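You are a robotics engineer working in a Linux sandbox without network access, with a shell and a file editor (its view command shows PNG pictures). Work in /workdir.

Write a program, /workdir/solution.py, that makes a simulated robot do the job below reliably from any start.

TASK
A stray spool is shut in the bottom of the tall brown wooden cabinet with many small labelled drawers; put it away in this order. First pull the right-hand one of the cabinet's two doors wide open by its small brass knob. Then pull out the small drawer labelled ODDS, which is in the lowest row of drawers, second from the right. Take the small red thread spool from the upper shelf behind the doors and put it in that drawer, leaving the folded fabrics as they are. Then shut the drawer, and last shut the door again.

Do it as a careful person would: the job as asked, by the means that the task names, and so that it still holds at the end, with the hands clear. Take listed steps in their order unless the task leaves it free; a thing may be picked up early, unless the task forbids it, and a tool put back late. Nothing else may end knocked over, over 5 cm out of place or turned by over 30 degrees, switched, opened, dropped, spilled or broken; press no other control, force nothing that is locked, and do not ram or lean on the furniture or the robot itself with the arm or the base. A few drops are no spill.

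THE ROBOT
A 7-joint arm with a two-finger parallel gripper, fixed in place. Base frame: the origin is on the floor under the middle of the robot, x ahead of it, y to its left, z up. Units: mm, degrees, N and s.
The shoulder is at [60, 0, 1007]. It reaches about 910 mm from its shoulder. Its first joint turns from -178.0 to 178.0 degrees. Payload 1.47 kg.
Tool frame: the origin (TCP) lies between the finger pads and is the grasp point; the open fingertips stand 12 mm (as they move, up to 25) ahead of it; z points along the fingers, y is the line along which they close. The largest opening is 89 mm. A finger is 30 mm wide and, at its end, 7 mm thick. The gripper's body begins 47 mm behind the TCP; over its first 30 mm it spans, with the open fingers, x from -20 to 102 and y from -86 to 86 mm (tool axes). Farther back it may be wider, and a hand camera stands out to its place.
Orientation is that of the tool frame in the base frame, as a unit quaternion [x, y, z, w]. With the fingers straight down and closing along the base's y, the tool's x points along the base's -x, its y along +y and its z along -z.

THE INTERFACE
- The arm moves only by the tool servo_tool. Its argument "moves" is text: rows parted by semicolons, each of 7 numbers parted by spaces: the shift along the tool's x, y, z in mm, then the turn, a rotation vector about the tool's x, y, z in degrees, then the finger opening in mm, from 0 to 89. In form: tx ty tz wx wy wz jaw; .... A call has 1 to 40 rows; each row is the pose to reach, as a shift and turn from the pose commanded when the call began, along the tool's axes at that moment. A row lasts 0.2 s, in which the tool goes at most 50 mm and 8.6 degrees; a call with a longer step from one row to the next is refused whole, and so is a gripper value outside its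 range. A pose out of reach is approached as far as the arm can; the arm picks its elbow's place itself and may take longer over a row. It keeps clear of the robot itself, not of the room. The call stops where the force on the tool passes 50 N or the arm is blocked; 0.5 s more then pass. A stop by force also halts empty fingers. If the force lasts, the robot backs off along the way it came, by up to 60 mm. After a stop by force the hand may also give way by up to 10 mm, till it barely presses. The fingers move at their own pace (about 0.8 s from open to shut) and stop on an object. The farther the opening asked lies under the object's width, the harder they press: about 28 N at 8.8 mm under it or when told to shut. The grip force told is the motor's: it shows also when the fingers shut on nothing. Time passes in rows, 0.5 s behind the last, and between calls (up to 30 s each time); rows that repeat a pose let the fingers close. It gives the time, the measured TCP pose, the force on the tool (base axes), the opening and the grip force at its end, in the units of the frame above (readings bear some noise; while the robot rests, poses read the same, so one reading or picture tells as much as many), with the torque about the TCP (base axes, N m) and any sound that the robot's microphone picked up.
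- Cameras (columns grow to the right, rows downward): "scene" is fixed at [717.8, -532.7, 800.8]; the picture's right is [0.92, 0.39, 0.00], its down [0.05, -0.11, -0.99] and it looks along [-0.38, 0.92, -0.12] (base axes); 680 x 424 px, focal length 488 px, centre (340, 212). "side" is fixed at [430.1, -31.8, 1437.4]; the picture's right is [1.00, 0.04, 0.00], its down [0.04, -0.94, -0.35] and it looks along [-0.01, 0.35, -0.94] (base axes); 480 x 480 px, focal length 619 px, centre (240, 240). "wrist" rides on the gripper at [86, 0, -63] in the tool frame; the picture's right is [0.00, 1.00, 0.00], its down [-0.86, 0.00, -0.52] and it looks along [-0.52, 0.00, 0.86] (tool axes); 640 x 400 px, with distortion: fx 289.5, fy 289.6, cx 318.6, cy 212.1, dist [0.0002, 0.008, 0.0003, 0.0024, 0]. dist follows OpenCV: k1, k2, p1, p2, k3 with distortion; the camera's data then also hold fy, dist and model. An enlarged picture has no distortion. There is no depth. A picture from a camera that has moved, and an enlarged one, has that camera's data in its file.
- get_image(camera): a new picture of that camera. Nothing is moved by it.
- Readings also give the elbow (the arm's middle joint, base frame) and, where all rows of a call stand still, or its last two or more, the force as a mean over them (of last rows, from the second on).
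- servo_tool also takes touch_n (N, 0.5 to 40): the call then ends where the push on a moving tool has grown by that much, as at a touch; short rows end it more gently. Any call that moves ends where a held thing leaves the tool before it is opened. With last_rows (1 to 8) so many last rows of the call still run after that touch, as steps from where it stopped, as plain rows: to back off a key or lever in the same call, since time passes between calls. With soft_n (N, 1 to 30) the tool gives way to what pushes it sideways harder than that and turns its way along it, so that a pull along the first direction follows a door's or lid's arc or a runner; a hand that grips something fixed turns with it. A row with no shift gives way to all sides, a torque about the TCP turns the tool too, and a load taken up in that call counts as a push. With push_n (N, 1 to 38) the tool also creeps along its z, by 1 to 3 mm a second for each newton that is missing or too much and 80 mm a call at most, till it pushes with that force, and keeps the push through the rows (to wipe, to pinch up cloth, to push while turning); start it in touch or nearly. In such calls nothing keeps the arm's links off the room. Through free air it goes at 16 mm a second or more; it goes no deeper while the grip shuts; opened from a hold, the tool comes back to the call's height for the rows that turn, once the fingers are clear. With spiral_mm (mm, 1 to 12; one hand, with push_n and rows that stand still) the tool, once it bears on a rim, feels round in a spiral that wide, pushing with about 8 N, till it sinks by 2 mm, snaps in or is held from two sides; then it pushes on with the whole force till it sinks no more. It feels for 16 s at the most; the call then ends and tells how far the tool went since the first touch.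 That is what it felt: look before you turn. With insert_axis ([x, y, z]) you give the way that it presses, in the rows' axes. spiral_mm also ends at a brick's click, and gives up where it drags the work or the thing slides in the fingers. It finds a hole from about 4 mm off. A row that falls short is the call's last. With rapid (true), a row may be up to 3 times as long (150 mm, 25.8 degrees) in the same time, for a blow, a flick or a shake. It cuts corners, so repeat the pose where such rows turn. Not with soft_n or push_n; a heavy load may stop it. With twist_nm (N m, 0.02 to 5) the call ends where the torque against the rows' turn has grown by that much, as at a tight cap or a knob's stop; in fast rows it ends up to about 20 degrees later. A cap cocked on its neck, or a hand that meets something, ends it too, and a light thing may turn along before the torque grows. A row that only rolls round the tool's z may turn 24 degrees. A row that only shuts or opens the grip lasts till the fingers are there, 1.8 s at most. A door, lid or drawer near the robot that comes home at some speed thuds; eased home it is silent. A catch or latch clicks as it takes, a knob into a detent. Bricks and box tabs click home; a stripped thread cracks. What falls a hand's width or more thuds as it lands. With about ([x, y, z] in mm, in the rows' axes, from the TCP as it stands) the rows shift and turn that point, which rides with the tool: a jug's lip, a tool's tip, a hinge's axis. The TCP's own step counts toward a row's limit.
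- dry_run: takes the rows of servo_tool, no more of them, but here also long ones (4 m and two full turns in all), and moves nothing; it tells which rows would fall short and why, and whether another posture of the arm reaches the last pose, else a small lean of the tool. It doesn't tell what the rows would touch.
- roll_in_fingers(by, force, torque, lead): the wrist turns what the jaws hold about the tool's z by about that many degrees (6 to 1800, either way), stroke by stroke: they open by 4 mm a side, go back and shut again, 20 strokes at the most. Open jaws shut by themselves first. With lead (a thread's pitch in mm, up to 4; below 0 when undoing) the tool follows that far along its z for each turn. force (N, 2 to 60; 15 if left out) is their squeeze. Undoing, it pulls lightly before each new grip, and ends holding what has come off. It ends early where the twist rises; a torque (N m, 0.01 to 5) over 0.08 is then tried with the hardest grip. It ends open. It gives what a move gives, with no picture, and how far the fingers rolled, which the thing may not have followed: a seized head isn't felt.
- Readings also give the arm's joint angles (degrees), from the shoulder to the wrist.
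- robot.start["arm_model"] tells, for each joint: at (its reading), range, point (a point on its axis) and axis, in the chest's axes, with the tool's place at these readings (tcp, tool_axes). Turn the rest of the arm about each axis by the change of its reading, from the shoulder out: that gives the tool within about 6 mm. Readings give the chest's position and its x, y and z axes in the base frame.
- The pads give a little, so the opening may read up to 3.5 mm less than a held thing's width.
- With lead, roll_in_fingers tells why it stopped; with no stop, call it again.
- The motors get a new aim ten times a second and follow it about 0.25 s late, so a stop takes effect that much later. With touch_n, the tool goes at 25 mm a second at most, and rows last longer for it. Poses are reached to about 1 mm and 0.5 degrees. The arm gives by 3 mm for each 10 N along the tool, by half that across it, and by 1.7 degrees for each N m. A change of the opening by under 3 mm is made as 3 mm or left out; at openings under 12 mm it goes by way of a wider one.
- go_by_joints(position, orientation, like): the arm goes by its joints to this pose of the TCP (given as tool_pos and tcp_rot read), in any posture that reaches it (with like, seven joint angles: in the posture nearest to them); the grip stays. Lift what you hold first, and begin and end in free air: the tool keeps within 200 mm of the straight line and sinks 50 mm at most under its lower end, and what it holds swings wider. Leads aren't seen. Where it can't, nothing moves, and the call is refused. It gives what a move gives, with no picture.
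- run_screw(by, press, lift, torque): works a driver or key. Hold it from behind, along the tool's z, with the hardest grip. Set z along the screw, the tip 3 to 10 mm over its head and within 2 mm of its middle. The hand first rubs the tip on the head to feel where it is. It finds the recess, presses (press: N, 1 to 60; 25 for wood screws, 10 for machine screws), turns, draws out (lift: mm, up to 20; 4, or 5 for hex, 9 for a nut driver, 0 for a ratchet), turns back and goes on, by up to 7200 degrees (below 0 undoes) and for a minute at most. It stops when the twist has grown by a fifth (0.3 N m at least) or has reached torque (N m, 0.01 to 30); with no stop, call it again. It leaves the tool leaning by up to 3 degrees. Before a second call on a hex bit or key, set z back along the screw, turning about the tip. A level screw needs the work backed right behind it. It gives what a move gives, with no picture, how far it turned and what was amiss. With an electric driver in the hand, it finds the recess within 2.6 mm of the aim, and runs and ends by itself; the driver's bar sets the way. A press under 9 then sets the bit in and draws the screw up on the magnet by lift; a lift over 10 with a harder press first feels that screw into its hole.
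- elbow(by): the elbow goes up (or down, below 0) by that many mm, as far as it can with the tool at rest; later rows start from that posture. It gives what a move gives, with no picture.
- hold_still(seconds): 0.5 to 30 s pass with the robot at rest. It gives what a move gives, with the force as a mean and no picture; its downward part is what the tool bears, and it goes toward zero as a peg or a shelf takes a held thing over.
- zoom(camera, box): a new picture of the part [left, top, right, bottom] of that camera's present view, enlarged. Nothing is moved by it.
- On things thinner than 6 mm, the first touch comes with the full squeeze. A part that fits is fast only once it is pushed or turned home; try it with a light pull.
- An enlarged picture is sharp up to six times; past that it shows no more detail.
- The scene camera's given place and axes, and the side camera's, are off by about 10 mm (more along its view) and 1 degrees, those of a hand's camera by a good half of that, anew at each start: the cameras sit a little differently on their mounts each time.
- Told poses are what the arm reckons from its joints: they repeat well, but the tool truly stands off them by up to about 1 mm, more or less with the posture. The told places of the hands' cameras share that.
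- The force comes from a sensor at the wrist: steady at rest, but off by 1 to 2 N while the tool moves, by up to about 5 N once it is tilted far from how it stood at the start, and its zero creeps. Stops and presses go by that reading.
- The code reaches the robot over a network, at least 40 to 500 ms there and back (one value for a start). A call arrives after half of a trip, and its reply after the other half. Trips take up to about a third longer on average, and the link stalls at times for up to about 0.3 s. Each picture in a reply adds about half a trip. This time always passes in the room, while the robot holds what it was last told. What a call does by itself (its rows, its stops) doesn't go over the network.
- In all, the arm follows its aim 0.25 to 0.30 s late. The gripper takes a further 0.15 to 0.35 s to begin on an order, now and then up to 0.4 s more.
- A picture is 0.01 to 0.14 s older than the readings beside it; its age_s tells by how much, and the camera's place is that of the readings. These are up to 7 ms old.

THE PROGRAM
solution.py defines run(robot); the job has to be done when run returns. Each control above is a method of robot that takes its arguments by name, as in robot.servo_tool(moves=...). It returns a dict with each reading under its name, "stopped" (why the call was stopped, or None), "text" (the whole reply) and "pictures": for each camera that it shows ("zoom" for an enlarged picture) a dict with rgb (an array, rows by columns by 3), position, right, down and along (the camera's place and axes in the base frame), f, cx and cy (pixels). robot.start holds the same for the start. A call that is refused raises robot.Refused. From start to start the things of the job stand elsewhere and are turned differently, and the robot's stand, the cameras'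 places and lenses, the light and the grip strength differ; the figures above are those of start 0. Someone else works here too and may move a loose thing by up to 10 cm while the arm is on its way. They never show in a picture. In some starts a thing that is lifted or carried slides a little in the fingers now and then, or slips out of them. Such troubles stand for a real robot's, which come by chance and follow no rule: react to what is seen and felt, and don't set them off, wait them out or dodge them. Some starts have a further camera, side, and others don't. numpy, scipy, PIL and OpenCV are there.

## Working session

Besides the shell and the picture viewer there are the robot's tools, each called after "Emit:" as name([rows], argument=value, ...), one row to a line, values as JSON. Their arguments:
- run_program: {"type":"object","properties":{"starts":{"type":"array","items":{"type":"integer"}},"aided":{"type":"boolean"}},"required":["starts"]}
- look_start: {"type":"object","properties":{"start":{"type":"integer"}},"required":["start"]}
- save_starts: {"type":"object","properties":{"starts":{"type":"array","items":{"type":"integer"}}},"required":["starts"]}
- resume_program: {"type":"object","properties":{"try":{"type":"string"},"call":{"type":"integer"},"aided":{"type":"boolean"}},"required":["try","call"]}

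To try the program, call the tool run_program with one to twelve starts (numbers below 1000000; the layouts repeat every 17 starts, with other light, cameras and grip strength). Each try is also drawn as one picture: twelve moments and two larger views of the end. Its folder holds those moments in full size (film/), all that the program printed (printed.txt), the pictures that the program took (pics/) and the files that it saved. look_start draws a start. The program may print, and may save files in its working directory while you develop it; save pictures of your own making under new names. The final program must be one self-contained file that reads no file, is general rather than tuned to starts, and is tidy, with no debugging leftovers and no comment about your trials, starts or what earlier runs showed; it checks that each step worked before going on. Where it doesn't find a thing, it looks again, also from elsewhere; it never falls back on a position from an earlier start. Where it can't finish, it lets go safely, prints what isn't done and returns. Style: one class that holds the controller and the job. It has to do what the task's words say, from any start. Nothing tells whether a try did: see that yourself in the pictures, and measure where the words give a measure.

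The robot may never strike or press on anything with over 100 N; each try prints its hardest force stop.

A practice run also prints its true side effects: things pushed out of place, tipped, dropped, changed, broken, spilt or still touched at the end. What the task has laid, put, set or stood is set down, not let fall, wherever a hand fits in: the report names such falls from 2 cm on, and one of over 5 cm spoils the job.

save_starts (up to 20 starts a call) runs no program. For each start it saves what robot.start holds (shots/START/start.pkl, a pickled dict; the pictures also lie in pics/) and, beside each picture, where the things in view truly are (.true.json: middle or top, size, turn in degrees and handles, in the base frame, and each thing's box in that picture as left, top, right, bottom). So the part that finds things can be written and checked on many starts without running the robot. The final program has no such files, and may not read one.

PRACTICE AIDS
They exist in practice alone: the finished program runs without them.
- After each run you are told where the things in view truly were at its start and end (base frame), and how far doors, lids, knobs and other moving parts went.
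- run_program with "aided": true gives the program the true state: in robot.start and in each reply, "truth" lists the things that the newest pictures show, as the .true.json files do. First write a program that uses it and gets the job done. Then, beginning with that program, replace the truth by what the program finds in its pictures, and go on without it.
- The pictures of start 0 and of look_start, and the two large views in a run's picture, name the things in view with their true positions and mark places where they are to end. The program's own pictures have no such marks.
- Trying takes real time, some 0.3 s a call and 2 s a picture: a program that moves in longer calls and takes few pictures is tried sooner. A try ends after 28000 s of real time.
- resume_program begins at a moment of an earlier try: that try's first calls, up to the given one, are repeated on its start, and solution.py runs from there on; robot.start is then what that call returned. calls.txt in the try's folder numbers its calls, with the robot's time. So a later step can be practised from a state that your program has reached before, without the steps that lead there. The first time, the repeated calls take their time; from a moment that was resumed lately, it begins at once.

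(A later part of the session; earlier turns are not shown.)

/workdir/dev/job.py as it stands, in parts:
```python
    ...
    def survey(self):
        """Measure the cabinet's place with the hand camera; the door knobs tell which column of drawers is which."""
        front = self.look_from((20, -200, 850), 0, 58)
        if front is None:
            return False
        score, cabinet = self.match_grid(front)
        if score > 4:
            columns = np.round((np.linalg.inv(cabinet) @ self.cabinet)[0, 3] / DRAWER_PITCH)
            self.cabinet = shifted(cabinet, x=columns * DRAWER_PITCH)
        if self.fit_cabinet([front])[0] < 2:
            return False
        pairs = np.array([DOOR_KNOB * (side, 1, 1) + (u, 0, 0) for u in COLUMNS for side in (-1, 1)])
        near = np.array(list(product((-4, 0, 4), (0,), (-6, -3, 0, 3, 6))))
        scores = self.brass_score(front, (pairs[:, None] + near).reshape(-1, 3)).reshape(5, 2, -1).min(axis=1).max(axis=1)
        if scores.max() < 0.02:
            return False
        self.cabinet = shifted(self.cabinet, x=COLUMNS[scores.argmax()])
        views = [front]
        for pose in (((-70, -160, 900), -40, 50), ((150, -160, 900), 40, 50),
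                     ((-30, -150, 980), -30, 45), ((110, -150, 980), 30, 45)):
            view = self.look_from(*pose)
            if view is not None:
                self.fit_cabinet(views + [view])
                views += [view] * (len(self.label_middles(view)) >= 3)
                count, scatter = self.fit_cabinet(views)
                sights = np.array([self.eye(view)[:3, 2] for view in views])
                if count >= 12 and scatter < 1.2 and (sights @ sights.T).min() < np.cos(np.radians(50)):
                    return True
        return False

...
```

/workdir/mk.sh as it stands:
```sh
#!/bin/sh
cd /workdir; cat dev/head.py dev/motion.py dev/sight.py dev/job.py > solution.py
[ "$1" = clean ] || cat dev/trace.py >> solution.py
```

```bash
cd /workdir && cat dev/sight.py && cat dev/trace.py && cat rs.py
```

```text
    # ---------------------------------------------------------------- seeing

    def picture(self, camera="wrist"):
        return self.view_of(self.robot.get_image(camera=camera)["pictures"][camera], camera == "wrist")

    def view_of(self, picture, on_hand):
        """A picture freed of distortion, with its lens matrix and the camera's told pose."""
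        lens = np.array([[picture["f"], 0, picture["cx"]], [0, picture.get("fy", picture["f"]), picture["cy"]], [0, 0, 1]])
        rgb = np.asarray(picture["rgb"], np.float32)
        if picture.get("dist") is not None:
            maps = cv2.initUndistortRectifyMap(lens, np.array(picture["dist"], float), None, lens, rgb.shape[1::-1], cv2.CV_32FC1)
            rgb = cv2.remap(rgb, *maps, cv2.INTER_LINEAR, borderMode=cv2.BORDER_REPLICATE)
        axes = Rotation.from_matrix(np.array([picture["right"], picture["down"], picture["along"]]).T).as_matrix()
        return {"rgb": rgb, "lens": lens, "told": pose_of(picture["position"], axes), "on_hand": on_hand}

    def eye(self, view, cabinet=None, mount=None):
        """The camera's pose in the cabinet frame, with the hand camera's mounting error taken out."""
        cabinet = self.cabinet if cabinet is None else cabinet
        mount = (self.mount if mount is None else mount) * view["on_hand"]
        error = pose_of(mount[:3], Rotation.from_rotvec(mount[3:], degrees=True).as_matrix())
        return np.linalg.inv(cabinet) @ view["told"] @ error

    def pixels(self, view, points, eye=None):
        """Where points of the cabinet frame show; those behind the camera fall far outside."""
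        local = carry(np.linalg.inv(self.eye(view) if eye is None else eye), points) @ view["lens"].T
        return np.where(local[..., 2:] > 10, local[..., :2] / np.maximum(local[..., 2:], 10), -1e4)

    def sample(self, view, image, points):
        """The image's values at points of the cabinet frame, NaN outside the picture."""
        spots = self.pixels(view, points).reshape(-1, 2)
        values = map_coordinates(image, spots.T[::-1], order=1, cval=np.nan)
        return values.reshape(np.shape(points)[:-1])

    def label_spots(self, view):
        """Pixels at the middles of pale patches that have brown wood all round them."""
        rgb = cv2.GaussianBlur(view["rgb"], (0, 0), 0.7) + 4
        wood = ((rgb[..., 0] > 1.45 * rgb[..., 2]) & (rgb[..., 0] > 1.15 * rgb[..., 1])).astype(np.float32)
        blue = np.log(rgb[..., 2] + 6)
        ground = cv2.GaussianBlur(blue * wood, (0, 0), 12) / (cv2.GaussianBlur(wood, (0, 0), 12) + 1e-4)
        pale = cv2.morphologyEx((blue > ground + 0.6).astype(np.uint8), cv2.MORPH_CLOSE, np.ones((3, 3), np.uint8))
        spots = []
        for outline in cv2.findContours(pale, cv2.RETR_EXTERNAL, cv2.CHAIN_APPROX_SIMPLE)[0]:
            hull = cv2.convexHull(outline)
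            moments = cv2.moments(hull)
            if not 35 < moments["m00"] < 9000:
                continue
            patch = cv2.fillConvexPoly(np.zeros_like(pale), hull, 1)
            rim = cv2.dilate(patch, np.ones((9, 9), np.uint8)) > cv2.dilate(patch, np.ones((5, 5), np.uint8))
            red, _, blue_mean = rgb[patch > 0].mean(axis=0)
            if wood[rim].mean() > 0.6 and pale[patch > 0].mean() > 0.55 and blue_mean > 0.55 * red:
                spots.append((moments["m10"] / moments["m00"], moments["m01"] / moments["m00"]))
        return np.array(spots).reshape(-1, 2)

    def match_grid(self, view):
        """Fit the grid of labels to one picture; gives a score and the cabinet's pose."""
        spots = self.label_spots(view)
        if len(spots) < 5:
            return 0.0, None
        height, width = view["rgb"].shape[:2]
        marks = np.ones((height, width), np.uint8)
        marks[tuple(np.round(spots).astype(int).T[::-1])] = 0
        distance = cv2.distanceTransform(marks, cv2.DIST_L2, 3)
        camera, focal = view["told"], view["lens"][0, 0]

        def shown(guesses):
            x, y, z, yaw = (guesses[:, i, None] for i in range(4))
            points = np.stack([x + LABELS[:, 0] * np.cos(np.radians(yaw)), y + LABELS[:, 0] * np.sin(np.radians(yaw)),
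                               z + LABELS[:, 2]], axis=-1)
            return self.pixels(view, points, camera), np.linalg.norm(points - camera[:3, 3], axis=-1) / focal

        def score(guesses, slack):
            places, scale = shown(guesses)
            inside = ((places > 8) & (places < (width - 8, height - 8))).all(axis=-1)
            column, row = np.clip(np.round(places), 0, (width - 1, height - 1)).astype(int).transpose(2, 0, 1)
            hits = np.exp(-(distance[row, column] * scale / slack) ** 2)
            return ((1.4 * hits - 0.4) * inside).sum(axis=1)

        guesses = []
        for spot in spots[np.argsort(np.linalg.norm(spots - np.median(spots, axis=0), axis=1))[:6]]:
            ray = camera[:3, :3] @ np.linalg.solve(view["lens"], (*spot, 1))
            ray /= np.linalg.norm(ray)
            facing = np.degrees(np.arctan2(ray[1], ray[0])) - 90
            reach, yaw, u = (grid.ravel() for grid in np.meshgrid(
                np.geomspace(200, 2000, 70), facing + np.arange(-78, 79, 3), COLUMNS))
            point = camera[:3, 3] + reach[:, None] * ray
            lift = point[:, 2] - ROWS[np.abs(point[:, 2, None] - ROWS).argmin(axis=1)]
            guesses.append(np.c_[point[:, 0] - u * np.cos(np.radians(yaw)), point[:, 1] - u * np.sin(np.radians(yaw)),
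                                 lift, yaw][np.abs(lift) < 55])
        guesses = np.vstack(guesses)
        if not len(guesses):
            return 0.0, None
        fits = []
        for guess in guesses[np.argsort(-score(guesses, 16))[:12]]:
            for slack in (22, 12):
                places, scale = shown(guess[None])
                apart = np.linalg.norm(places[0][:, None] - spots, axis=2)
                used = apart.min(axis=1) * scale[0] < slack
                seen = spots[apart.argmin(axis=1)][used]
                if len(seen) >= 4:
                    guess = least_squares(lambda g: np.r_[(shown(g[None])[0][0][used] - seen).ravel(), g[2] / 20],
                                          guess, loss="soft_l1", max_nfev=20).x
            fits.append(guess)
        scores = score(np.array(fits), 8) - (np.array(fits)[:, 2] / 30) ** 2
        x, y, _, yaw = fits[scores.argmax()]
        return scores.max(), pose_of((x, y, 0), turn_z(yaw))

    def label_middles(self, view):
        """Pairs (label's middle in the cabinet frame, its pixel) for the labels that show whole."""
        blue = np.log(view["rgb"][..., 2] + 10)
        across, up = np.arange(-70, 70.1, 0.5), np.arange(-38, 38.1, 0.5)
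        grid = np.stack(np.broadcast_arrays(across[None], 0.0, up[:, None]), axis=-1)
        pairs = []
        for label in LABELS:
            patch = self.sample(view, blue, label + grid)
            if np.isfinite(patch).mean() < 0.5:
                continue
            wood, paper = np.nanpercentile(patch, (40, 95))
            pale = cv2.morphologyEx((patch > (wood + paper) / 2).astype(np.uint8), cv2.MORPH_CLOSE, np.ones((7, 7), np.uint8))
            for outline in cv2.findContours(pale, cv2.RETR_EXTERNAL, cv2.CHAIN_APPROX_SIMPLE)[0] if paper > wood + 0.5 else ():
                left, low, wide, high = cv2.boundingRect(outline)
                if (np.abs(np.array([wide, high]) / 4 - LABEL_HALF) > (4, 4)).any() or min(left, low) < 8:
                    continue
                around = patch[low - 8:low + high + 8, left - 8:left + wide + 8]
                if around.shape != (high + 16, wide + 16) or np.isnan(around).any():
                    continue
                edges_u = across[left - 8] + 0.5 * band_edges(np.percentile(around[10:-10], 70, axis=0))
                edges_z = up[low - 8] + 0.5 * band_edges(np.percentile(around[:, 10:-10], 70, axis=1))
                if (np.abs(np.r_[np.diff(edges_u), np.diff(edges_z)] / 2 - LABEL_HALF) < (3, 2.5)).all():
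                    pairs.append((label, self.pixels(view, label + (edges_u.mean(), 0, edges_z.mean()))))
        return pairs

    def fit_cabinet(self, views):
        """Refine the cabinet's pose and the hand camera's mounting together; gives the labels used and their scatter."""
        found = [(view, np.array([p[0] for p in pairs]), np.array([p[1] for p in pairs]))
                 for view in views for pairs in [self.label_middles(view)] if pairs]
        if not found:
            return 0, np.inf

        def moved(values):
            return self.cabinet @ pose_of((values[0], values[1], 0), turn_z(values[2]))

        def misses(values):
            seen = [(self.pixels(view, labels, self.eye(view, moved(values), values[3:])) - spots).ravel() / 0.5
                    for view, labels, spots in found]
            return np.concatenate(seen + [values[:3] / (60, 60, 8), values[3:] / (3, 3, 4, 0.5, 0.5, 0.5)])

        fit = least_squares(misses, np.r_[0, 0, 0, self.mount], loss="soft_l1")
        self.cabinet, self.mount = moved(fit.x), fit.x[3:]
        return sum(len(labels) for _, labels, _ in found), 0.5 * np.sqrt(np.mean(fit.fun[:-9] ** 2))

    def brass_score(self, view, centres):
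        """How much more like brass a knob-sized disc at each centre is than its surroundings."""
        red, green, blue = cv2.GaussianBlur(view["rgb"], (0, 0), 1).transpose(2, 0, 1)
        brass = (green - blue - 0.7 * (red - green)) / (red + green + blue + 40)
        sight = unit(centres - self.eye(view)[:3, 3])
        side = unit(np.cross(sight, (0, 0, 1)))
        angles = np.radians(np.arange(0, 360, 20))[:, None]
        circle = np.cos(angles) * side[:, None] + np.sin(angles) * np.cross(sight, side)[:, None]
        disc, ring = (sum(self.sample(view, brass, centres[:, None] + radius * circle).mean(axis=1) for radius in radii)
                      / len(radii) for radii in ((4, 6.5, 8.5), (13.5, 16)))
        return np.nan_to_num(disc - ring)

    def knob(self, part, state):
        """The middle of the door's or the drawer's knob, and the heading that faces it."""
        if part == "door":
            return HINGE + turn_z(state) @ (DOOR_KNOB - HINGE), state
        return DRAWER_KNOB - (0, state, 0), 0.0

    def knob_state(self, view, part):
        """How far open the door or the drawer is, told by its knob; None if the knob doesn't show."""
        states = np.linspace(0, TRAVEL[part], 401)
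        scores = self.brass_score(view, np.array([self.knob(part, state)[0] for state in states]))
        if scores.max() < 0.03:
            return None
        return states[np.argmax(scores - 0.004 * np.minimum(np.abs(states - self.state[part]) / TOLERANCE[part], 2))]

    def spool_score(self, views, centres, axes):
        """How well red thread between two pale flanges fits the views at each of these places, up to 1."""
        total = np.zeros(len(centres))
        centres, axes = centres[:, None], axes[:, None]
        for view in views:
            if "red" not in view:
                view["red"], view["pale"] = spool_colours(view["rgb"])
            toward = unit(self.eye(view)[:3, 3] - centres)
            facing = (toward * axes).sum(axis=2, keepdims=True)
            front = unit(toward - facing * axes)
            side = np.cross(axes, front)
            near_end = np.where(facing < 0, -axes, axes)

            def mean_on(colour, radius, angles, heights):
                angle, height = np.array(list(product(np.radians(angles), heights))).T[:, :, None]
                points = centres + radius * (np.cos(angle) * front + np.sin(angle) * side) + height * near_end
                return np.nan_to_num(self.sample(view, view[colour], points)).mean(axis=1)

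            thread = mean_on("red", 14.3, (-65, -30, 0, 30, 65), (-13.8, -7, 0, 7, 15))
            rims = mean_on("pale", SPOOL_RADIUS, (-55, -25, 0, 25, 55), (-18.5, 20))
            face = mean_on("pale", 13.5, range(0, 360, 40), (SPOOL_HALF,))
            beside = mean_on("red", 15.8, (-90, 90), (-12, -4, 4, 12))
            beyond = mean_on("red", 14.3, (-40, 0, 40), (-15.8, 17))
            total += np.sqrt(thread * (rims + face) / 2) - 0.2 * (beside + beyond)
        return total / len(views)

    def find_spool(self, views, low, high, floors):
        """The spool's middle and axis, standing or lying on one of the floors within a range of u and d; or None."""
        places = np.array(list(product(np.arange(low[0], high[0] + 1, 4.0), np.arange(low[1], high[1] + 1, 4.0))))
        poses = [(floor + SPOOL_HALF, None) for floor in floors]
        poses += [(floor + SPOOL_RADIUS, yaw) for floor in floors for yaw in range(0, 180, 15)]
        reddish = cv2.dilate(spool_colours(views[-1]["rgb"])[0], np.ones((25, 25), np.uint8))

        def scores(guesses, height, lying):
            yaw = np.radians(guesses[:, 2])
            axes = np.c_[np.cos(yaw), np.sin(yaw), 0 * yaw] if lying else np.tile((0.0, 0.0, 1.0), (len(yaw), 1))
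            centres = np.c_[guesses[:, :2], np.full(len(yaw), height)]
            return self.spool_score(views, centres, axes), centres, axes

        rough = []
        for height, yaw in poses:
            likely = places[self.sample(views[-1], reddish, np.c_[places, np.full(len(places), height)]) > 0.5]
            if len(likely):
                guesses = np.c_[likely, np.full(len(likely), yaw or 0)]
                fit = scores(guesses, height, yaw is not None)[0]
                rough.append((fit.max() + 0.1 * (yaw is None), guesses[fit.argmax()], height, yaw is not None))
        best, spool = SPOOL_LIKENESS, None
        for _, guess, height, lying in sorted(rough, key=lambda entry: -entry[0])[:4]:
            for step in (2.0, 1.0, 0.4):
                steps = step * np.arange(-3, 4)
                guesses = guess + np.array(list(product(steps, steps, 2 * steps if lying else [0])))
                fit, centres, axes = scores(guesses, height, lying)
                guess = guesses[fit.argmax()]
            if fit.max() > best:
                best, spool = fit.max(), (centres[fit.argmax()], axes[fit.argmax()])
        return spool



def _trace():
    np.set_printoptions(precision=1, suppress=True, linewidth=220)
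    def log(*a): print(*a, file=open('log.txt', 'a'))
    def wrap(name, fmt):
        f = getattr(SpoolJob, name)
        def g(s, *a, **k):
            r = f(s, *a, **k); t = fmt(s, r, a, k)
            if t: log('%6.1f' % s.reading['time_s'], name, t)
            return r
        setattr(SpoolJob, name, g)
    def st(s):
        l = s.reading; inv = np.linalg.inv(s.cabinet); z = inv[:3, :3] @ s.tool()[:3, 2]
        snd = [x for x in l['text'].split('\n') if 'sound' in x or 'short' in x or 'heard' in x]
        return 'pos %s h%.0f p%.0f F %s w %.1f q %s gap %.0f %s %s' % (carry(inv, l['tool_pos']), np.degrees(np.arctan2(-z[0], z[1])), -np.degrees(np.arcsin(np.clip(z[2],-1,1))), s.force() @ s.cabinet[:3, :3], l['gripper_width'], s.posture().round().astype(int).tolist(), s.clearance(s.posture()[None], l['gripper_width'], fingers=False)[0], (l['stopped'] or '')[:60], snd or '')
    wrap('glide', lambda s, r, a, k: st(s))
    wrap('hop', lambda s, r, a, k: None if r else 'FAILED ' + st(s))
    wrap('route', lambda s, r, a, k: 'NONE' if r is None else None)
    wrap('begin', lambda s, r, a, k: '%s %s fk %.1f' % (r, st(s), np.linalg.norm((s.tool_at(s.posture())[0] - s.tool())[:3, 3])))
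    wrap('travel', lambda s, r, a, k: None if r else 'FAILED')
    wrap('match_grid', lambda s, r, a, k: '%.1f' % r[0])
    wrap('fit_cabinet', lambda s, r, a, k: '%d %.2f mount %s cab %s' % (*r, s.mount, np.r_[s.cabinet[:2, 3], np.degrees(np.arctan2(s.cabinet[1, 0], s.cabinet[0, 0]))].round(2).tolist()))
    wrap('knob_state', lambda s, r, a, k: '%s %s score %.3f (believed %.1f)' % (a[1], r, s.brass_score(a[0], s.knob(a[1], r or 0)[0][None])[0], s.state[a[1]]))
    wrap('find_spool', lambda s, r, a, k: 'None' if r is None else '%s %s score %.2f' % (*r, s.spool_score(a[0], r[0][None], r[1][None])[0]))
    for n in ('work_knob', 'take_spool', 'set_spool_down', 'search_knob', 'spool_in_drawer', 'survey', 'lead_knob'): wrap(n, lambda s, r, a, k: '-> %s' % (r,))
    init = SpoolJob.__init__
    class Spy:
        def __init__(p, r): p.r = r; p.start = r.start; p.Refused = r.Refused
        def __getattr__(p, n):
            f = getattr(p.r, n)
            def g(**k):
                try: out = f(**k)
                except p.Refused as e: log('   REFUSED', n, str(e)[:300]); raise
                if n == 'go_by_joints':
                    off = np.abs(np.array(out['joint angles']) - k['like']).max()
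                    if out['stopped'] or off > 8 or 'heard' in out['text'] or p.job.holding is not None and out['gripper_width'] < 28: log('%6.1f' % out['time_s'], 'joints' + ' OFF' * int(off > 8), 'w %.1f' % out['gripper_width'], carry(np.linalg.inv(p.job.cabinet), out['tool_pos']), 'from', p.job.posture().round().tolist(), 'like', np.round(k['like']).tolist(), 'got', np.round(out['joint angles']).tolist(), (out['stopped'] or '')[:60], [x for x in out['text'].split('\n') if 'heard' in x] or '')
                return out
            return g
    def spy(s, r): init(s, r); s.robot = Spy(r); s.robot.job = s
    SpoolJob.__init__ = spy
_trace()
"""summary of runs: python rs.py 012"""
import sys,glob,re
for d in sorted(glob.glob(f'/workdir/runs/{sys.argv[1]}_start*')):
    L=open(d+'/log.txt').read().split('\n'); print('==',d.split('/')[-1], open(d+'/printed.txt').read().strip()[:60])
    fit=[l for l in L if 'fit_cabinet' in l]; print('  ',fit[-1][7:].replace('fit_cabinet ','') if fit else '', '| views',len(fit),'| grid',[l.split()[-1] for l in L if 'match_grid' in l])
    print('   spool',[re.sub(r' +',' ',l.split('find_spool ')[1].replace(' [0. 0. 1.] score','')) for l in L if 'find_spool' in l][:6])
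    for i,l in enumerate(L):
        if re.search('REFUSED|FAILED|NONE|search_knob|left the|heard|OFF|limit|blocked|short|-> False|begin None',l): print('   !',re.sub(r' +',' ',l)[:230])
```

```bash
cd /workdir && sed -i 's/        if score > 4:/        if score > 3:/' dev/job.py && grep -n "score > " dev/job.py && ./mk.sh && python -c "import ast;ast.parse(open('solution.py').read())"
```

```text
24:            if score > 5:
37:        if score > 3:
```

Emit:
run_program(starts=[4,8,10,12,14,15,16])

```text
start 4: the program ran to its end; ended at 196 s after 136 calls; force stops 0; side effects: none; picture: runs/016_start4/film.png
truly, at the start (base frame, mm): button cabinet right door middle [618.0, 335.0, 381.0], turned to 0.0 degrees (shut 0.0, open 100.0); odds drawer middle [646.0, 406.0, 728.0], slid to 0.0 (shut 0.0, open 144.0); snaps drawer middle [731.0, 321.0, 898.0], slid to 0.0 (shut 0.0, open 144.0); cream large button drawer middle [731.0, 321.0, 983.0], slid to 0.0 (shut 0.0, open 144.0); tabs drawer middle [731.0, 321.0, 813.0], slid to 0.0 (shut 0.0, open 144.0); teal large button drawer middle [731.0, 321.0, 1068.0], slid to 0.0 (shut 0.0, open 144.0); mends drawer middle [731.0, 321.0, 728.0], slid to 0.0 (shut 0.0, open 144.0); thimbles drawer middle [646.0, 406.0, 898.0], slid to 0.0 (shut 0.0, open 144.0); beige large button drawer middle [646.0, 406.0, 983.0], slid to 0.0 (shut 0.0, open 144.0)
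truly, at the end (base frame, mm): button cabinet right door middle [618.0, 335.0, 381.0], turned to 0.0 degrees (shut 0.0, open 100.0); odds drawer middle [646.0, 406.0, 728.0], slid to 0.0 (shut 0.0, open 144.0); chalk drawer middle [561.0, 491.0, 813.0], slid to 0.0 (shut 0.0, open 144.0); black large button drawer middle [561.0, 491.0, 898.0], slid to 0.0 (shut 0.0, open 144.0); tapes drawer middle [646.0, 406.0, 813.0], slid to 0.0 (shut 0.0, open 144.0); thimbles drawer middle [646.0, 406.0, 898.0], slid to 0.0 (shut 0.0, open 144.0); spares drawer middle [561.0, 491.0, 728.0], slid to 0.0 (shut 0.0, open 144.0); brown large button drawer middle [561.0, 491.0, 983.0], slid to 0.0 (shut 0.0, open 144.0); blanks drawer middle [476.0, 576.0, 813.0], slid to 0.0 (shut 0.0, open 144.0); grey large button drawer middle [476.0, 576.0, 898.0], slid to 0.0 (shut 0.0, open 144.0); beige large button drawer middle [646.0, 406.0, 983.0], slid to 0.0 (shut 0.0, open 144.0); spools drawer middle [476.0, 576.0, 728.0], slid to 0.0 (shut 0.0, open 144.0); purple large button drawer middle [476.0, 576.0, 983.0], slid to 0.0 (shut 0.0, open 144.0); yellow large button drawer middle [561.0, 491.0, 1068.0], slid to 0.0 (shut 0.0, open 144.0); tabs drawer middle [731.0, 321.0, 813.0], slid to 0.0 (shut 0.0, open 144.0); snaps drawer middle [731.0, 321.0, 898.0], slid to 0.0 (shut 0.0, open 144.0)
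truly, parts that move: button cabinet right door turns from 0 (shut) to 100 (open) degrees: 0 at the start, 0 to 95.6 on the way, 0 at the end; odds drawer slides from 0 (shut) to 144 (open) mm: 0 at the start, 0 to 138.1 on the way, 0 at the end; snaps drawer slides from 0 (shut) to 144 (open) mm: 0 at the start, 0 to 0 on the way, 0 at the end; cream large button drawer slides from 0 (shut) to 144 (open) mm: 0 at the start, 0 to 0 on the way, 0 at the end; tabs drawer slides from 0 (shut) to 144 (open) mm: 0 at the start, 0 to 0 on the way, 0 at the end; teal large button drawer slides from 0 (shut) to 144 (open) mm: 0 at the start, 0 to 0 on the way, 0 at the end; mends drawer slides from 0 (shut) to 144 (open) mm: 0 at the start, 0 to 0 on the way, 0 at the end; thimbles drawer slides from 0 (shut) to 144 (open) mm: 0 at the start, 0 to 0 on the way, 0 at the end
The spool is in the drawer ODDS; the drawer and the door are shut.

start 8: the program ran to its end; ended at 342 s after 182 calls; force stops 0; side effects: none; picture: runs/016_start8/film.png
truly, at the start (base frame, mm): button cabinet right door middle [547.0, 406.0, 381.0], turned to 0.0 degrees (shut 0.0, open 100.0); odds drawer middle [576.0, 477.0, 728.0], slid to 0.0 (shut 0.0, open 144.0); snaps drawer middle [661.0, 392.0, 898.0], slid to 0.0 (shut 0.0, open 144.0); tabs drawer middle [661.0, 392.0, 813.0], slid to 0.0 (shut 0.0, open 144.0); cream large button drawer middle [661.0, 392.0, 983.0], slid to 0.0 (shut 0.0, open 144.0); mends drawer middle [661.0, 392.0, 728.0], slid to 0.0 (shut 0.0, open 144.0); thimbles drawer middle [576.0, 477.0, 898.0], slid to 0.0 (shut 0.0, open 144.0); tapes drawer middle [576.0, 477.0, 813.0], slid to 0.0 (shut 0.0, open 144.0); beige large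 button drawer middle [576.0, 477.0, 983.0], slid to 0.0 (shut 0.0, open 144.0); green large button drawer middle [576.0, 477.0, 1068.0], slid to 0.0 (shut 0.0, open 144.0)
truly, at the end (base frame, mm): button cabinet right door middle [547.0, 406.0, 381.0], turned to 0.0 degrees (shut 0.0, open 100.0); odds drawer middle [576.0, 477.0, 728.0], slid to 0.0 (shut 0.0, open 144.0); chalk drawer middle [491.0, 562.0, 813.0], slid to 0.0 (shut 0.0, open 144.0); black large button drawer middle [491.0, 562.0, 898.0], slid to 0.0 (shut 0.0, open 144.0); tapes drawer middle [576.0, 477.0, 813.0], slid to 0.0 (shut 0.0, open 144.0); thimbles drawer middle [576.0, 477.0, 898.0], slid to 0.0 (shut 0.0, open 144.0); spares drawer middle [491.0, 562.0, 728.0], slid to 0.0 (shut 0.0, open 144.0); brown large button drawer middle [491.0, 562.0, 983.0], slid to 0.0 (shut 0.0, open 144.0); blanks drawer middle [406.0, 646.0, 813.0], slid to 0.0 (shut 0.0, open 144.0); grey large button drawer middle [406.0, 646.0, 898.0], slid to 0.0 (shut 0.0, open 144.0); beige large button drawer middle [576.0, 477.0, 983.0], slid to 0.0 (shut 0.0, open 144.0); spools drawer middle [406.0, 646.0, 728.0], slid to 0.0 (shut 0.0, open 144.0); purple large button drawer middle [406.0, 646.0, 983.0], slid to 0.0 (shut 0.0, open 144.0); yellow large button drawer middle [491.0, 562.0, 1068.0], slid to 0.0 (shut 0.0, open 144.0); tabs drawer middle [661.0, 392.0, 813.0], slid to 0.0 (shut 0.0, open 144.0); snaps drawer middle [661.0, 392.0, 898.0], slid to 0.0 (shut 0.0, open 144.0)
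truly, parts that move: button cabinet right door turns from 0 (shut) to 100 (open) degrees: 0 at the start, 0 to 95.7 on the way, 0 at the end; odds drawer slides from 0 (shut) to 144 (open) mm: 0 at the start, 0 to 138 on the way, 0 at the end; snaps drawer slides from 0 (shut) to 144 (open) mm: 0 at the start, 0 to 0 on the way, 0 at the end; tabs drawer slides from 0 (shut) to 144 (open) mm: 0 at the start, 0 to 0 on the way, 0 at the end; cream large button drawer slides from 0 (shut) to 144 (open) mm: 0 at the start, 0 to 0 on the way, 0 at the end; mends drawer slides from 0 (shut) to 144 (open) mm: 0 at the start, 0 to 0 on the way, 0 at the end; thimbles drawer slides from 0 (shut) to 144 (open) mm: 0 at the start, 0 to 0 on the way, 0 at the end; tapes drawer slides from 0 (shut) to 144 (open) mm: 0 at the start, 0 to 0 on the way, 0 at the end
The spool is in the drawer ODDS; the drawer and the door are shut.

start 10: the program ran to its end; ended at 258 s after 193 calls; force stops 0; side effects: spool red on the floor; picture: runs/016_start10/film.png
truly, at the start (base frame, mm): button cabinet right door middle [583.0, 371.0, 381.0], turned to 0.0 degrees (shut 0.0, open 100.0); odds drawer middle [611.0, 442.0, 728.0], slid to 0.0 (shut 0.0, open 144.0); brown large button drawer middle [526.0, 526.0, 983.0], slid to 0.0 (shut 0.0, open 144.0); black large button drawer middle [526.0, 526.0, 898.0], slid to 0.0 (shut 0.0, open 144.0); yellow large button drawer middle [526.0, 526.0, 1068.0], slid to 0.0 (shut 0.0, open 144.0); purple large button drawer middle [441.0, 611.0, 983.0], slid to 0.0 (shut 0.0, open 144.0); beige large button drawer middle [611.0, 442.0, 983.0], slid to 0.0 (shut 0.0, open 144.0); grey large button drawer middle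 [441.0, 611.0, 898.0], slid to 0.0 (shut 0.0, open 144.0); thimbles drawer middle [611.0, 442.0, 898.0], slid to 0.0 (shut 0.0, open 144.0); chalk drawer middle [526.0, 526.0, 813.0], slid to 0.0 (shut 0.0, open 144.0); orange large button drawer middle [441.0, 611.0, 1068.0], slid to 0.0 (shut 0.0, open 144.0); green large button drawer middle [611.0, 442.0, 1068.0], slid to 0.0 (shut 0.0, open 144.0); blanks drawer middle [441.0, 611.0, 813.0], slid to 0.0 (shut 0.0, open 144.0); tapes drawer middle [611.0, 442.0, 813.0], slid to 0.0 (shut 0.0, open 144.0); spares drawer middle [526.0, 526.0, 728.0], slid to 0.0 (shut 0.0, open 144.0); white small button drawer middle [441.0, 611.0, 1153.0], slid to 0.0 (shut 0.0, open 144.0)
truly, at the end (base frame, mm): button cabinet right door middle [581.0, 150.0, 381.0], turned to 95.3 degrees (shut 0.0, open 100.0); odds drawer middle [513.0, 344.0, 728.0], slid to 138.1 (shut 0.0, open 144.0); inside of the odds drawer top [531.0, 361.0, 709.0], turned -45.0 degrees; tapes drawer middle [611.0, 442.0, 813.0], slid to 0.0 (shut 0.0, open 144.0); thimbles drawer middle [611.0, 442.0, 898.0], slid to 0.0 (shut 0.0, open 144.0); tabs drawer middle [696.0, 357.0, 813.0], slid to 0.0 (shut 0.0, open 144.0); chalk drawer middle [526.0, 526.0, 813.0], slid to 0.0 (shut 0.0, open 144.0); snaps drawer middle [696.0, 357.0, 898.0], slid to 0.0 (shut 0.0, open 144.0); black large button drawer middle [526.0, 526.0, 898.0], slid to 0.0 (shut 0.0, open 144.0); beige large button drawer middle [611.0, 442.0, 983.0], slid to 0.0 (shut 0.0, open 144.0); mends drawer middle [696.0, 357.0, 728.0], slid to 0.0 (shut 0.0, open 144.0); spares drawer middle [526.0, 526.0, 728.0], slid to 0.0 (shut 0.0, open 144.0); cream large button drawer middle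 [696.0, 357.0, 983.0], slid to 0.0 (shut 0.0, open 144.0); brown large button drawer middle [526.0, 526.0, 983.0], slid to 0.0 (shut 0.0, open 144.0); green large button drawer middle [611.0, 442.0, 1068.0], slid to 0.0 (shut 0.0, open 144.0); blanks drawer middle [441.0, 611.0, 813.0], slid to 0.0 (shut 0.0, open 144.0)
truly, parts that move: button cabinet right door turns from 0 (shut) to 100 (open) degrees: 0 at the start, 0 to 95.3 on the way, 95.3 at the end; odds drawer slides from 0 (shut) to 144 (open) mm: 0 at the start, 0 to 138.1 on the way, 138.1 at the end; brown large button drawer slides from 0 (shut) to 144 (open) mm: 0 at the start, 0 to 0 on the way, 0 at the end; black large button drawer slides from 0 (shut) to 144 (open) mm: 0 at the start, 0 to 0 on the way, 0 at the end; yellow large button drawer slides from 0 (shut) to 144 (open) mm: 0 at the start, 0 to 0 on the way, 0 at the end; purple large button drawer slides from 0 (shut) to 144 (open) mm: 0 at the start, 0 to 0 on the way, 0 at the end; beige large button drawer slides from 0 (shut) to 144 (open) mm: 0 at the start, 0 to 0 on the way, 0 at the end; grey large button drawer slides from 0 (shut) to 144 (open) mm: 0 at the start, 0 to 0 on the way, 0 at the end
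Stopped, as the spool is neither on the shelf nor in the drawer. Not done: put the spool in the drawer; shut the drawer; shut the door; stand clear and check that both are shut.

start 12: the program ran to its end; ended at 271 s after 178 calls; force stops 0; side effects: none; picture: runs/016_start12/film.png
truly, at the start (base frame, mm): button cabinet right door middle [547.0, 406.0, 381.0], turned to 0.0 degrees (shut 0.0, open 100.0); odds drawer middle [576.0, 477.0, 728.0], slid to 0.0 (shut 0.0, open 144.0); grey large button drawer middle [406.0, 647.0, 898.0], slid to 0.0 (shut 0.0, open 144.0); purple large button drawer middle [406.0, 647.0, 983.0], slid to 0.0 (shut 0.0, open 144.0); white large button drawer middle [321.0, 731.0, 898.0], slid to 0.0 (shut 0.0, open 144.0); blanks drawer middle [406.0, 647.0, 813.0], slid to 0.0 (shut 0.0, open 144.0); black large button drawer middle [491.0, 562.0, 898.0], slid to 0.0 (shut 0.0, open 144.0); brown large button drawer middle [491.0, 562.0, 983.0], slid to 0.0 (shut 0.0, open 144.0); bobbins drawer middle [321.0, 731.0, 813.0], slid to 0.0 (shut 0.0, open 144.0); chalk drawer middle [491.0, 562.0, 813.0], slid to 0.0 (shut 0.0, open 144.0); yellow large button drawer middle [491.0, 562.0, 1068.0], slid to 0.0 (shut 0.0, open 144.0); spools drawer middle [406.0, 647.0, 728.0], slid to 0.0 (shut 0.0, open 144.0); floss drawer middle [321.0, 731.0, 728.0], slid to 0.0 (shut 0.0, open 144.0); spares drawer middle [491.0, 562.0, 728.0], slid to 0.0 (shut 0.0, open 144.0); thimbles drawer middle [576.0, 477.0, 898.0], slid to 0.0 (shut 0.0, open 144.0); beige large button drawer middle [576.0, 477.0, 983.0], slid to 0.0 (shut 0.0, open 144.0)
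truly, at the end (base frame, mm): button cabinet right door middle [547.0, 406.0, 381.0], turned to 0.0 degrees (shut 0.0, open 100.0); odds drawer middle [576.0, 477.0, 728.0], slid to -0.0 (shut 0.0, open 144.0); chalk drawer middle [491.0, 562.0, 813.0], slid to 0.0 (shut 0.0, open 144.0); black large button drawer middle [491.0, 562.0, 898.0], slid to 0.0 (shut 0.0, open 144.0); tapes drawer middle [576.0, 477.0, 813.0], slid to 0.0 (shut 0.0, open 144.0); thimbles drawer middle [576.0, 477.0, 898.0], slid to 0.0 (shut 0.0, open 144.0); spares drawer middle [491.0, 562.0, 728.0], slid to 0.0 (shut 0.0, open 144.0); brown large button drawer middle [491.0, 562.0, 983.0], slid to 0.0 (shut 0.0, open 144.0); blanks drawer middle [406.0, 647.0, 813.0], slid to 0.0 (shut 0.0, open 144.0); grey large button drawer middle [406.0, 647.0, 898.0], slid to 0.0 (shut 0.0, open 144.0); beige large button drawer middle [576.0, 477.0, 983.0], slid to 0.0 (shut 0.0, open 144.0); spools drawer middle [406.0, 647.0, 728.0], slid to 0.0 (shut 0.0, open 144.0); purple large button drawer middle [406.0, 647.0, 983.0], slid to 0.0 (shut 0.0, open 144.0); yellow large button drawer middle [491.0, 562.0, 1068.0], slid to 0.0 (shut 0.0, open 144.0); tabs drawer middle [660.0, 392.0, 813.0], slid to 0.0 (shut 0.0, open 144.0); snaps drawer middle [660.0, 392.0, 898.0], slid to 0.0 (shut 0.0, open 144.0)
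truly, parts that move: button cabinet right door turns from 0 (shut) to 100 (open) degrees: 0 at the start, 0 to 96 on the way, 0 at the end; odds drawer slides from 0 (shut) to 144 (open) mm: 0 at the start, 0 to 138.1 on the way, -0 at the end; grey large button drawer slides from 0 (shut) to 144 (open) mm: 0 at the start, 0 to 0 on the way, 0 at the end; purple large button drawer slides from 0 (shut) to 144 (open) mm: 0 at the start, 0 to 0 on the way, 0 at the end; white large button drawer slides from 0 (shut) to 144 (open) mm: 0 at the start, 0 to 0 on the way, 0 at the end; blanks drawer slides from 0 (shut) to 144 (open) mm: 0 at the start, 0 to 0 on the way, 0 at the end; black large button drawer slides from 0 (shut) to 144 (open) mm: 0 at the start, 0 to 0 on the way, 0 at the end; brown large button drawer slides from 0 (shut) to 144 (open) mm: 0 at the start, 0 to 0 on the way, 0 at the end
The spool is in the drawer ODDS; the drawer and the door are shut.

start 14: the program ran to its end; ended at 313 s after 179 calls; force stops 0; side effects: none; picture: runs/016_start14/film.png
truly, at the start (base frame, mm): button cabinet right door middle [618.0, 335.0, 381.0], turned to 0.0 degrees (shut 0.0, open 100.0); odds drawer middle [646.0, 406.0, 728.0], slid to 0.0 (shut 0.0, open 144.0); thimbles drawer middle [646.0, 406.0, 898.0], slid to 0.0 (shut 0.0, open 144.0); beige large button drawer middle [646.0, 406.0, 983.0], slid to 0.0 (shut 0.0, open 144.0); tapes drawer middle [646.0, 406.0, 813.0], slid to 0.0 (shut 0.0, open 144.0); black large button drawer middle [561.0, 491.0, 898.0], slid to 0.0 (shut 0.0, open 144.0); brown large button drawer middle [561.0, 491.0, 983.0], slid to 0.0 (shut 0.0, open 144.0); snaps drawer middle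 [731.0, 321.0, 898.0], slid to 0.0 (shut 0.0, open 144.0); chalk drawer middle [561.0, 491.0, 813.0], slid to 0.0 (shut 0.0, open 144.0); cream large button drawer middle [731.0, 321.0, 983.0], slid to 0.0 (shut 0.0, open 144.0); green large button drawer middle [646.0, 406.0, 1068.0], slid to 0.0 (shut 0.0, open 144.0); tabs drawer middle [731.0, 321.0, 813.0], slid to 0.0 (shut 0.0, open 144.0); yellow large button drawer middle [561.0, 491.0, 1068.0], slid to 0.0 (shut 0.0, open 144.0); spares drawer middle [561.0, 491.0, 728.0], slid to 0.0 (shut 0.0, open 144.0); mends drawer middle [731.0, 321.0, 728.0], slid to 0.0 (shut 0.0, open 144.0); grey large button drawer middle [476.0, 576.0, 898.0], slid to 0.0 (shut 0.0, open 144.0)
truly, at the end (base frame, mm): button cabinet right door middle [618.0, 335.0, 381.0], turned to -0.0 degrees (shut 0.0, open 100.0); odds drawer middle [646.0, 406.0, 728.0], slid to 0.0 (shut 0.0, open 144.0); chalk drawer middle [561.0, 491.0, 813.0], slid to 0.0 (shut 0.0, open 144.0); black large button drawer middle [561.0, 491.0, 898.0], slid to 0.0 (shut 0.0, open 144.0); tapes drawer middle [646.0, 406.0, 813.0], slid to 0.0 (shut 0.0, open 144.0); thimbles drawer middle [646.0, 406.0, 898.0], slid to 0.0 (shut 0.0, open 144.0); spares drawer middle [561.0, 491.0, 728.0], slid to 0.0 (shut 0.0, open 144.0); brown large button drawer middle [561.0, 491.0, 983.0], slid to 0.0 (shut 0.0, open 144.0); blanks drawer middle [476.0, 576.0, 813.0], slid to 0.0 (shut 0.0, open 144.0); grey large button drawer middle [476.0, 576.0, 898.0], slid to 0.0 (shut 0.0, open 144.0); beige large button drawer middle [646.0, 406.0, 983.0], slid to 0.0 (shut 0.0, open 144.0); spools drawer middle [476.0, 576.0, 728.0], slid to 0.0 (shut 0.0, open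 144.0); purple large button drawer middle [476.0, 576.0, 983.0], slid to 0.0 (shut 0.0, open 144.0); yellow large button drawer middle [561.0, 491.0, 1068.0], slid to 0.0 (shut 0.0, open 144.0); tabs drawer middle [731.0, 321.0, 813.0], slid to 0.0 (shut 0.0, open 144.0); snaps drawer middle [731.0, 321.0, 898.0], slid to 0.0 (shut 0.0, open 144.0)
truly, parts that move: button cabinet right door turns from 0 (shut) to 100 (open) degrees: 0 at the start, 0 to 95.8 on the way, -0 at the end; odds drawer slides from 0 (shut) to 144 (open) mm: 0 at the start, 0 to 137.4 on the way, 0 at the end; thimbles drawer slides from 0 (shut) to 144 (open) mm: 0 at the start, 0 to 0 on the way, 0 at the end; beige large button drawer slides from 0 (shut) to 144 (open) mm: 0 at the start, 0 to 0 on the way, 0 at the end; tapes drawer slides from 0 (shut) to 144 (open) mm: 0 at the start, 0 to 0 on the way, 0 at the end; black large button drawer slides from 0 (shut) to 144 (open) mm: 0 at the start, 0 to 0 on the way, 0 at the end; brown large button drawer slides from 0 (shut) to 144 (open) mm: 0 at the start, 0 to 0 on the way, 0 at the end; snaps drawer slides from 0 (shut) to 144 (open) mm: 0 at the start, 0 to 0 on the way, 0 at the end
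The spool is in the drawer ODDS; the drawer and the door are shut.

start 15: the program ran to its end; ended at 267 s after 178 calls; force stops 0; side effects: none; picture: runs/016_start15/film.png
truly, at the start (base frame, mm): button cabinet right door middle [547.0, 406.0, 381.0], turned to 0.0 degrees (shut 0.0, open 100.0); odds drawer middle [576.0, 477.0, 728.0], slid to 0.0 (shut 0.0, open 144.0); black large button drawer middle [491.0, 562.0, 898.0], slid to 0.0 (shut 0.0, open 144.0); chalk drawer middle [491.0, 562.0, 813.0], slid to 0.0 (shut 0.0, open 144.0); thimbles drawer middle [576.0, 477.0, 898.0], slid to 0.0 (shut 0.0, open 144.0); brown large button drawer middle [491.0, 562.0, 983.0], slid to 0.0 (shut 0.0, open 144.0); tapes drawer middle [576.0, 477.0, 813.0], slid to 0.0 (shut 0.0, open 144.0); beige large button drawer middle [576.0, 477.0, 983.0], slid to 0.0 (shut 0.0, open 144.0); grey large button drawer middle [406.0, 647.0, 898.0], slid to 0.0 (shut 0.0, open 144.0); spares drawer middle [491.0, 562.0, 728.0], slid to 0.0 (shut 0.0, open 144.0); blanks drawer middle [406.0, 647.0, 813.0], slid to 0.0 (shut 0.0, open 144.0); purple large button drawer middle [406.0, 647.0, 983.0], slid to 0.0 (shut 0.0, open 144.0); yellow large button drawer middle [491.0, 562.0, 1068.0], slid to 0.0 (shut 0.0, open 144.0); green large button drawer middle [576.0, 477.0, 1068.0], slid to 0.0 (shut 0.0, open 144.0); snaps drawer middle [660.0, 392.0, 898.0], slid to 0.0 (shut 0.0, open 144.0); spools drawer middle [406.0, 647.0, 728.0], slid to 0.0 (shut 0.0, open 144.0)
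truly, at the end (base frame, mm): button cabinet right door middle [547.0, 406.0, 381.0], turned to 0.0 degrees (shut 0.0, open 100.0); odds drawer middle [576.0, 477.0, 728.0], slid to 0.0 (shut 0.0, open 144.0); chalk drawer middle [491.0, 562.0, 813.0], slid to 0.0 (shut 0.0, open 144.0); black large button drawer middle [491.0, 562.0, 898.0], slid to 0.0 (shut 0.0, open 144.0); tapes drawer middle [576.0, 477.0, 813.0], slid to 0.0 (shut 0.0, open 144.0); thimbles drawer middle [576.0, 477.0, 898.0], slid to 0.0 (shut 0.0, open 144.0); spares drawer middle [491.0, 562.0, 728.0], slid to 0.0 (shut 0.0, open 144.0); brown large button drawer middle [491.0, 562.0, 983.0], slid to 0.0 (shut 0.0, open 144.0); blanks drawer middle [406.0, 647.0, 813.0], slid to 0.0 (shut 0.0, open 144.0); grey large button drawer middle [406.0, 647.0, 898.0], slid to 0.0 (shut 0.0, open 144.0); beige large button drawer middle [576.0, 477.0, 983.0], slid to 0.0 (shut 0.0, open 144.0); spools drawer middle [406.0, 647.0, 728.0], slid to 0.0 (shut 0.0, open 144.0); purple large button drawer middle [406.0, 647.0, 983.0], slid to 0.0 (shut 0.0, open 144.0); yellow large button drawer middle [491.0, 562.0, 1068.0], slid to 0.0 (shut 0.0, open 144.0); tabs drawer middle [660.0, 392.0, 813.0], slid to 0.0 (shut 0.0, open 144.0); snaps drawer middle [660.0, 392.0, 898.0], slid to 0.0 (shut 0.0, open 144.0)
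truly, parts that move: button cabinet right door turns from 0 (shut) to 100 (open) degrees: 0 at the start, 0 to 96.1 on the way, 0 at the end; odds drawer slides from 0 (shut) to 144 (open) mm: 0 at the start, 0 to 137.4 on the way, 0 at the end; black large button drawer slides from 0 (shut) to 144 (open) mm: 0 at the start, 0 to 0 on the way, 0 at the end; chalk drawer slides from 0 (shut) to 144 (open) mm: 0 at the start, 0 to 0 on the way, 0 at the end; thimbles drawer slides from 0 (shut) to 144 (open) mm: 0 at the start, 0 to 0 on the way, 0 at the end; brown large button drawer slides from 0 (shut) to 144 (open) mm: 0 at the start, 0 to 0 on the way, 0 at the end; tapes drawer slides from 0 (shut) to 144 (open) mm: 0 at the start, 0 to 0 on the way, 0 at the end; beige large button drawer slides from 0 (shut) to 144 (open) mm: 0 at the start, 0 to 0 on the way, 0 at the end
The spool is in the drawer ODDS; the drawer and the door are shut.

start 16: the program ran to its end; ended at 234 s after 157 calls; force stops 0; side effects: none; picture: runs/016_start16/film.png
truly, at the start (base frame, mm): button cabinet right door middle [618.0, 335.0, 381.0], turned to 0.0 degrees (shut 0.0, open 100.0); odds drawer middle [646.0, 406.0, 728.0], slid to 0.0 (shut 0.0, open 144.0); white large button drawer middle [392.0, 661.0, 898.0], slid to 0.0 (shut 0.0, open 144.0); bobbins drawer middle [392.0, 661.0, 813.0], slid to 0.0 (shut 0.0, open 144.0); grey large button drawer middle [476.0, 576.0, 898.0], slid to 0.0 (shut 0.0, open 144.0); blue large button drawer middle [392.0, 661.0, 983.0], slid to 0.0 (shut 0.0, open 144.0); blanks drawer middle [476.0, 576.0, 813.0], slid to 0.0 (shut 0.0, open 144.0); purple large button drawer middle [476.0, 576.0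, 983.0], slid to 0.0 (shut 0.0, open 144.0)
truly, at the end (base frame, mm): button cabinet right door middle [618.0, 335.0, 381.0], turned to 0.0 degrees (shut 0.0, open 100.0); odds drawer middle [646.0, 406.0, 728.0], slid to -0.0 (shut 0.0, open 144.0); chalk drawer middle [561.0, 491.0, 813.0], slid to 0.0 (shut 0.0, open 144.0); black large button drawer middle [561.0, 491.0, 898.0], slid to 0.0 (shut 0.0, open 144.0); tapes drawer middle [646.0, 406.0, 813.0], slid to 0.0 (shut 0.0, open 144.0); thimbles drawer middle [646.0, 406.0, 898.0], slid to 0.0 (shut 0.0, open 144.0); spares drawer middle [561.0, 491.0, 728.0], slid to 0.0 (shut 0.0, open 144.0); brown large button drawer middle [561.0, 491.0, 983.0], slid to 0.0 (shut 0.0, open 144.0); blanks drawer middle [476.0, 576.0, 813.0], slid to 0.0 (shut 0.0, open 144.0); grey large button drawer middle [476.0, 576.0, 898.0], slid to 0.0 (shut 0.0, open 144.0); beige large button drawer middle [646.0, 406.0, 983.0], slid to 0.0 (shut 0.0, open 144.0); spools drawer middle [476.0, 576.0, 728.0], slid to 0.0 (shut 0.0, open 144.0); purple large button drawer middle [476.0, 576.0, 983.0], slid to 0.0 (shut 0.0, open 144.0); yellow large button drawer middle [561.0, 491.0, 1068.0], slid to 0.0 (shut 0.0, open 144.0); tabs drawer middle [731.0, 321.0, 813.0], slid to 0.0 (shut 0.0, open 144.0); snaps drawer middle [731.0, 321.0, 898.0], slid to 0.0 (shut 0.0, open 144.0)
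truly, parts that move: button cabinet right door turns from 0 (shut) to 100 (open) degrees: 0 at the start, 0 to 95.6 on the way, 0 at the end; odds drawer slides from 0 (shut) to 144 (open) mm: 0 at the start, 0 to 137.4 on the way, -0 at the end; white large button drawer slides from 0 (shut) to 144 (open) mm: 0 at the start, 0 to 0 on the way, 0 at the end; bobbins drawer slides from 0 (shut) to 144 (open) mm: 0 at the start, 0 to 0 on the way, 0 at the end; grey large button drawer slides from 0 (shut) to 144 (open) mm: 0 at the start, 0 to 0 on the way, 0 at the end; blue large button drawer slides from 0 (shut) to 144 (open) mm: 0 at the start, 0 to 0 on the way, 0 at the end; blanks drawer slides from 0 (shut) to 144 (open) mm: 0 at the start, 0 to 0 on the way, 0 at the end; purple large button drawer slides from 0 (shut) to 144 (open) mm: 0 at the start, 0 to 0 on the way, 0 at the end
The spool is in the drawer ODDS; the drawer and the door are shut.
```

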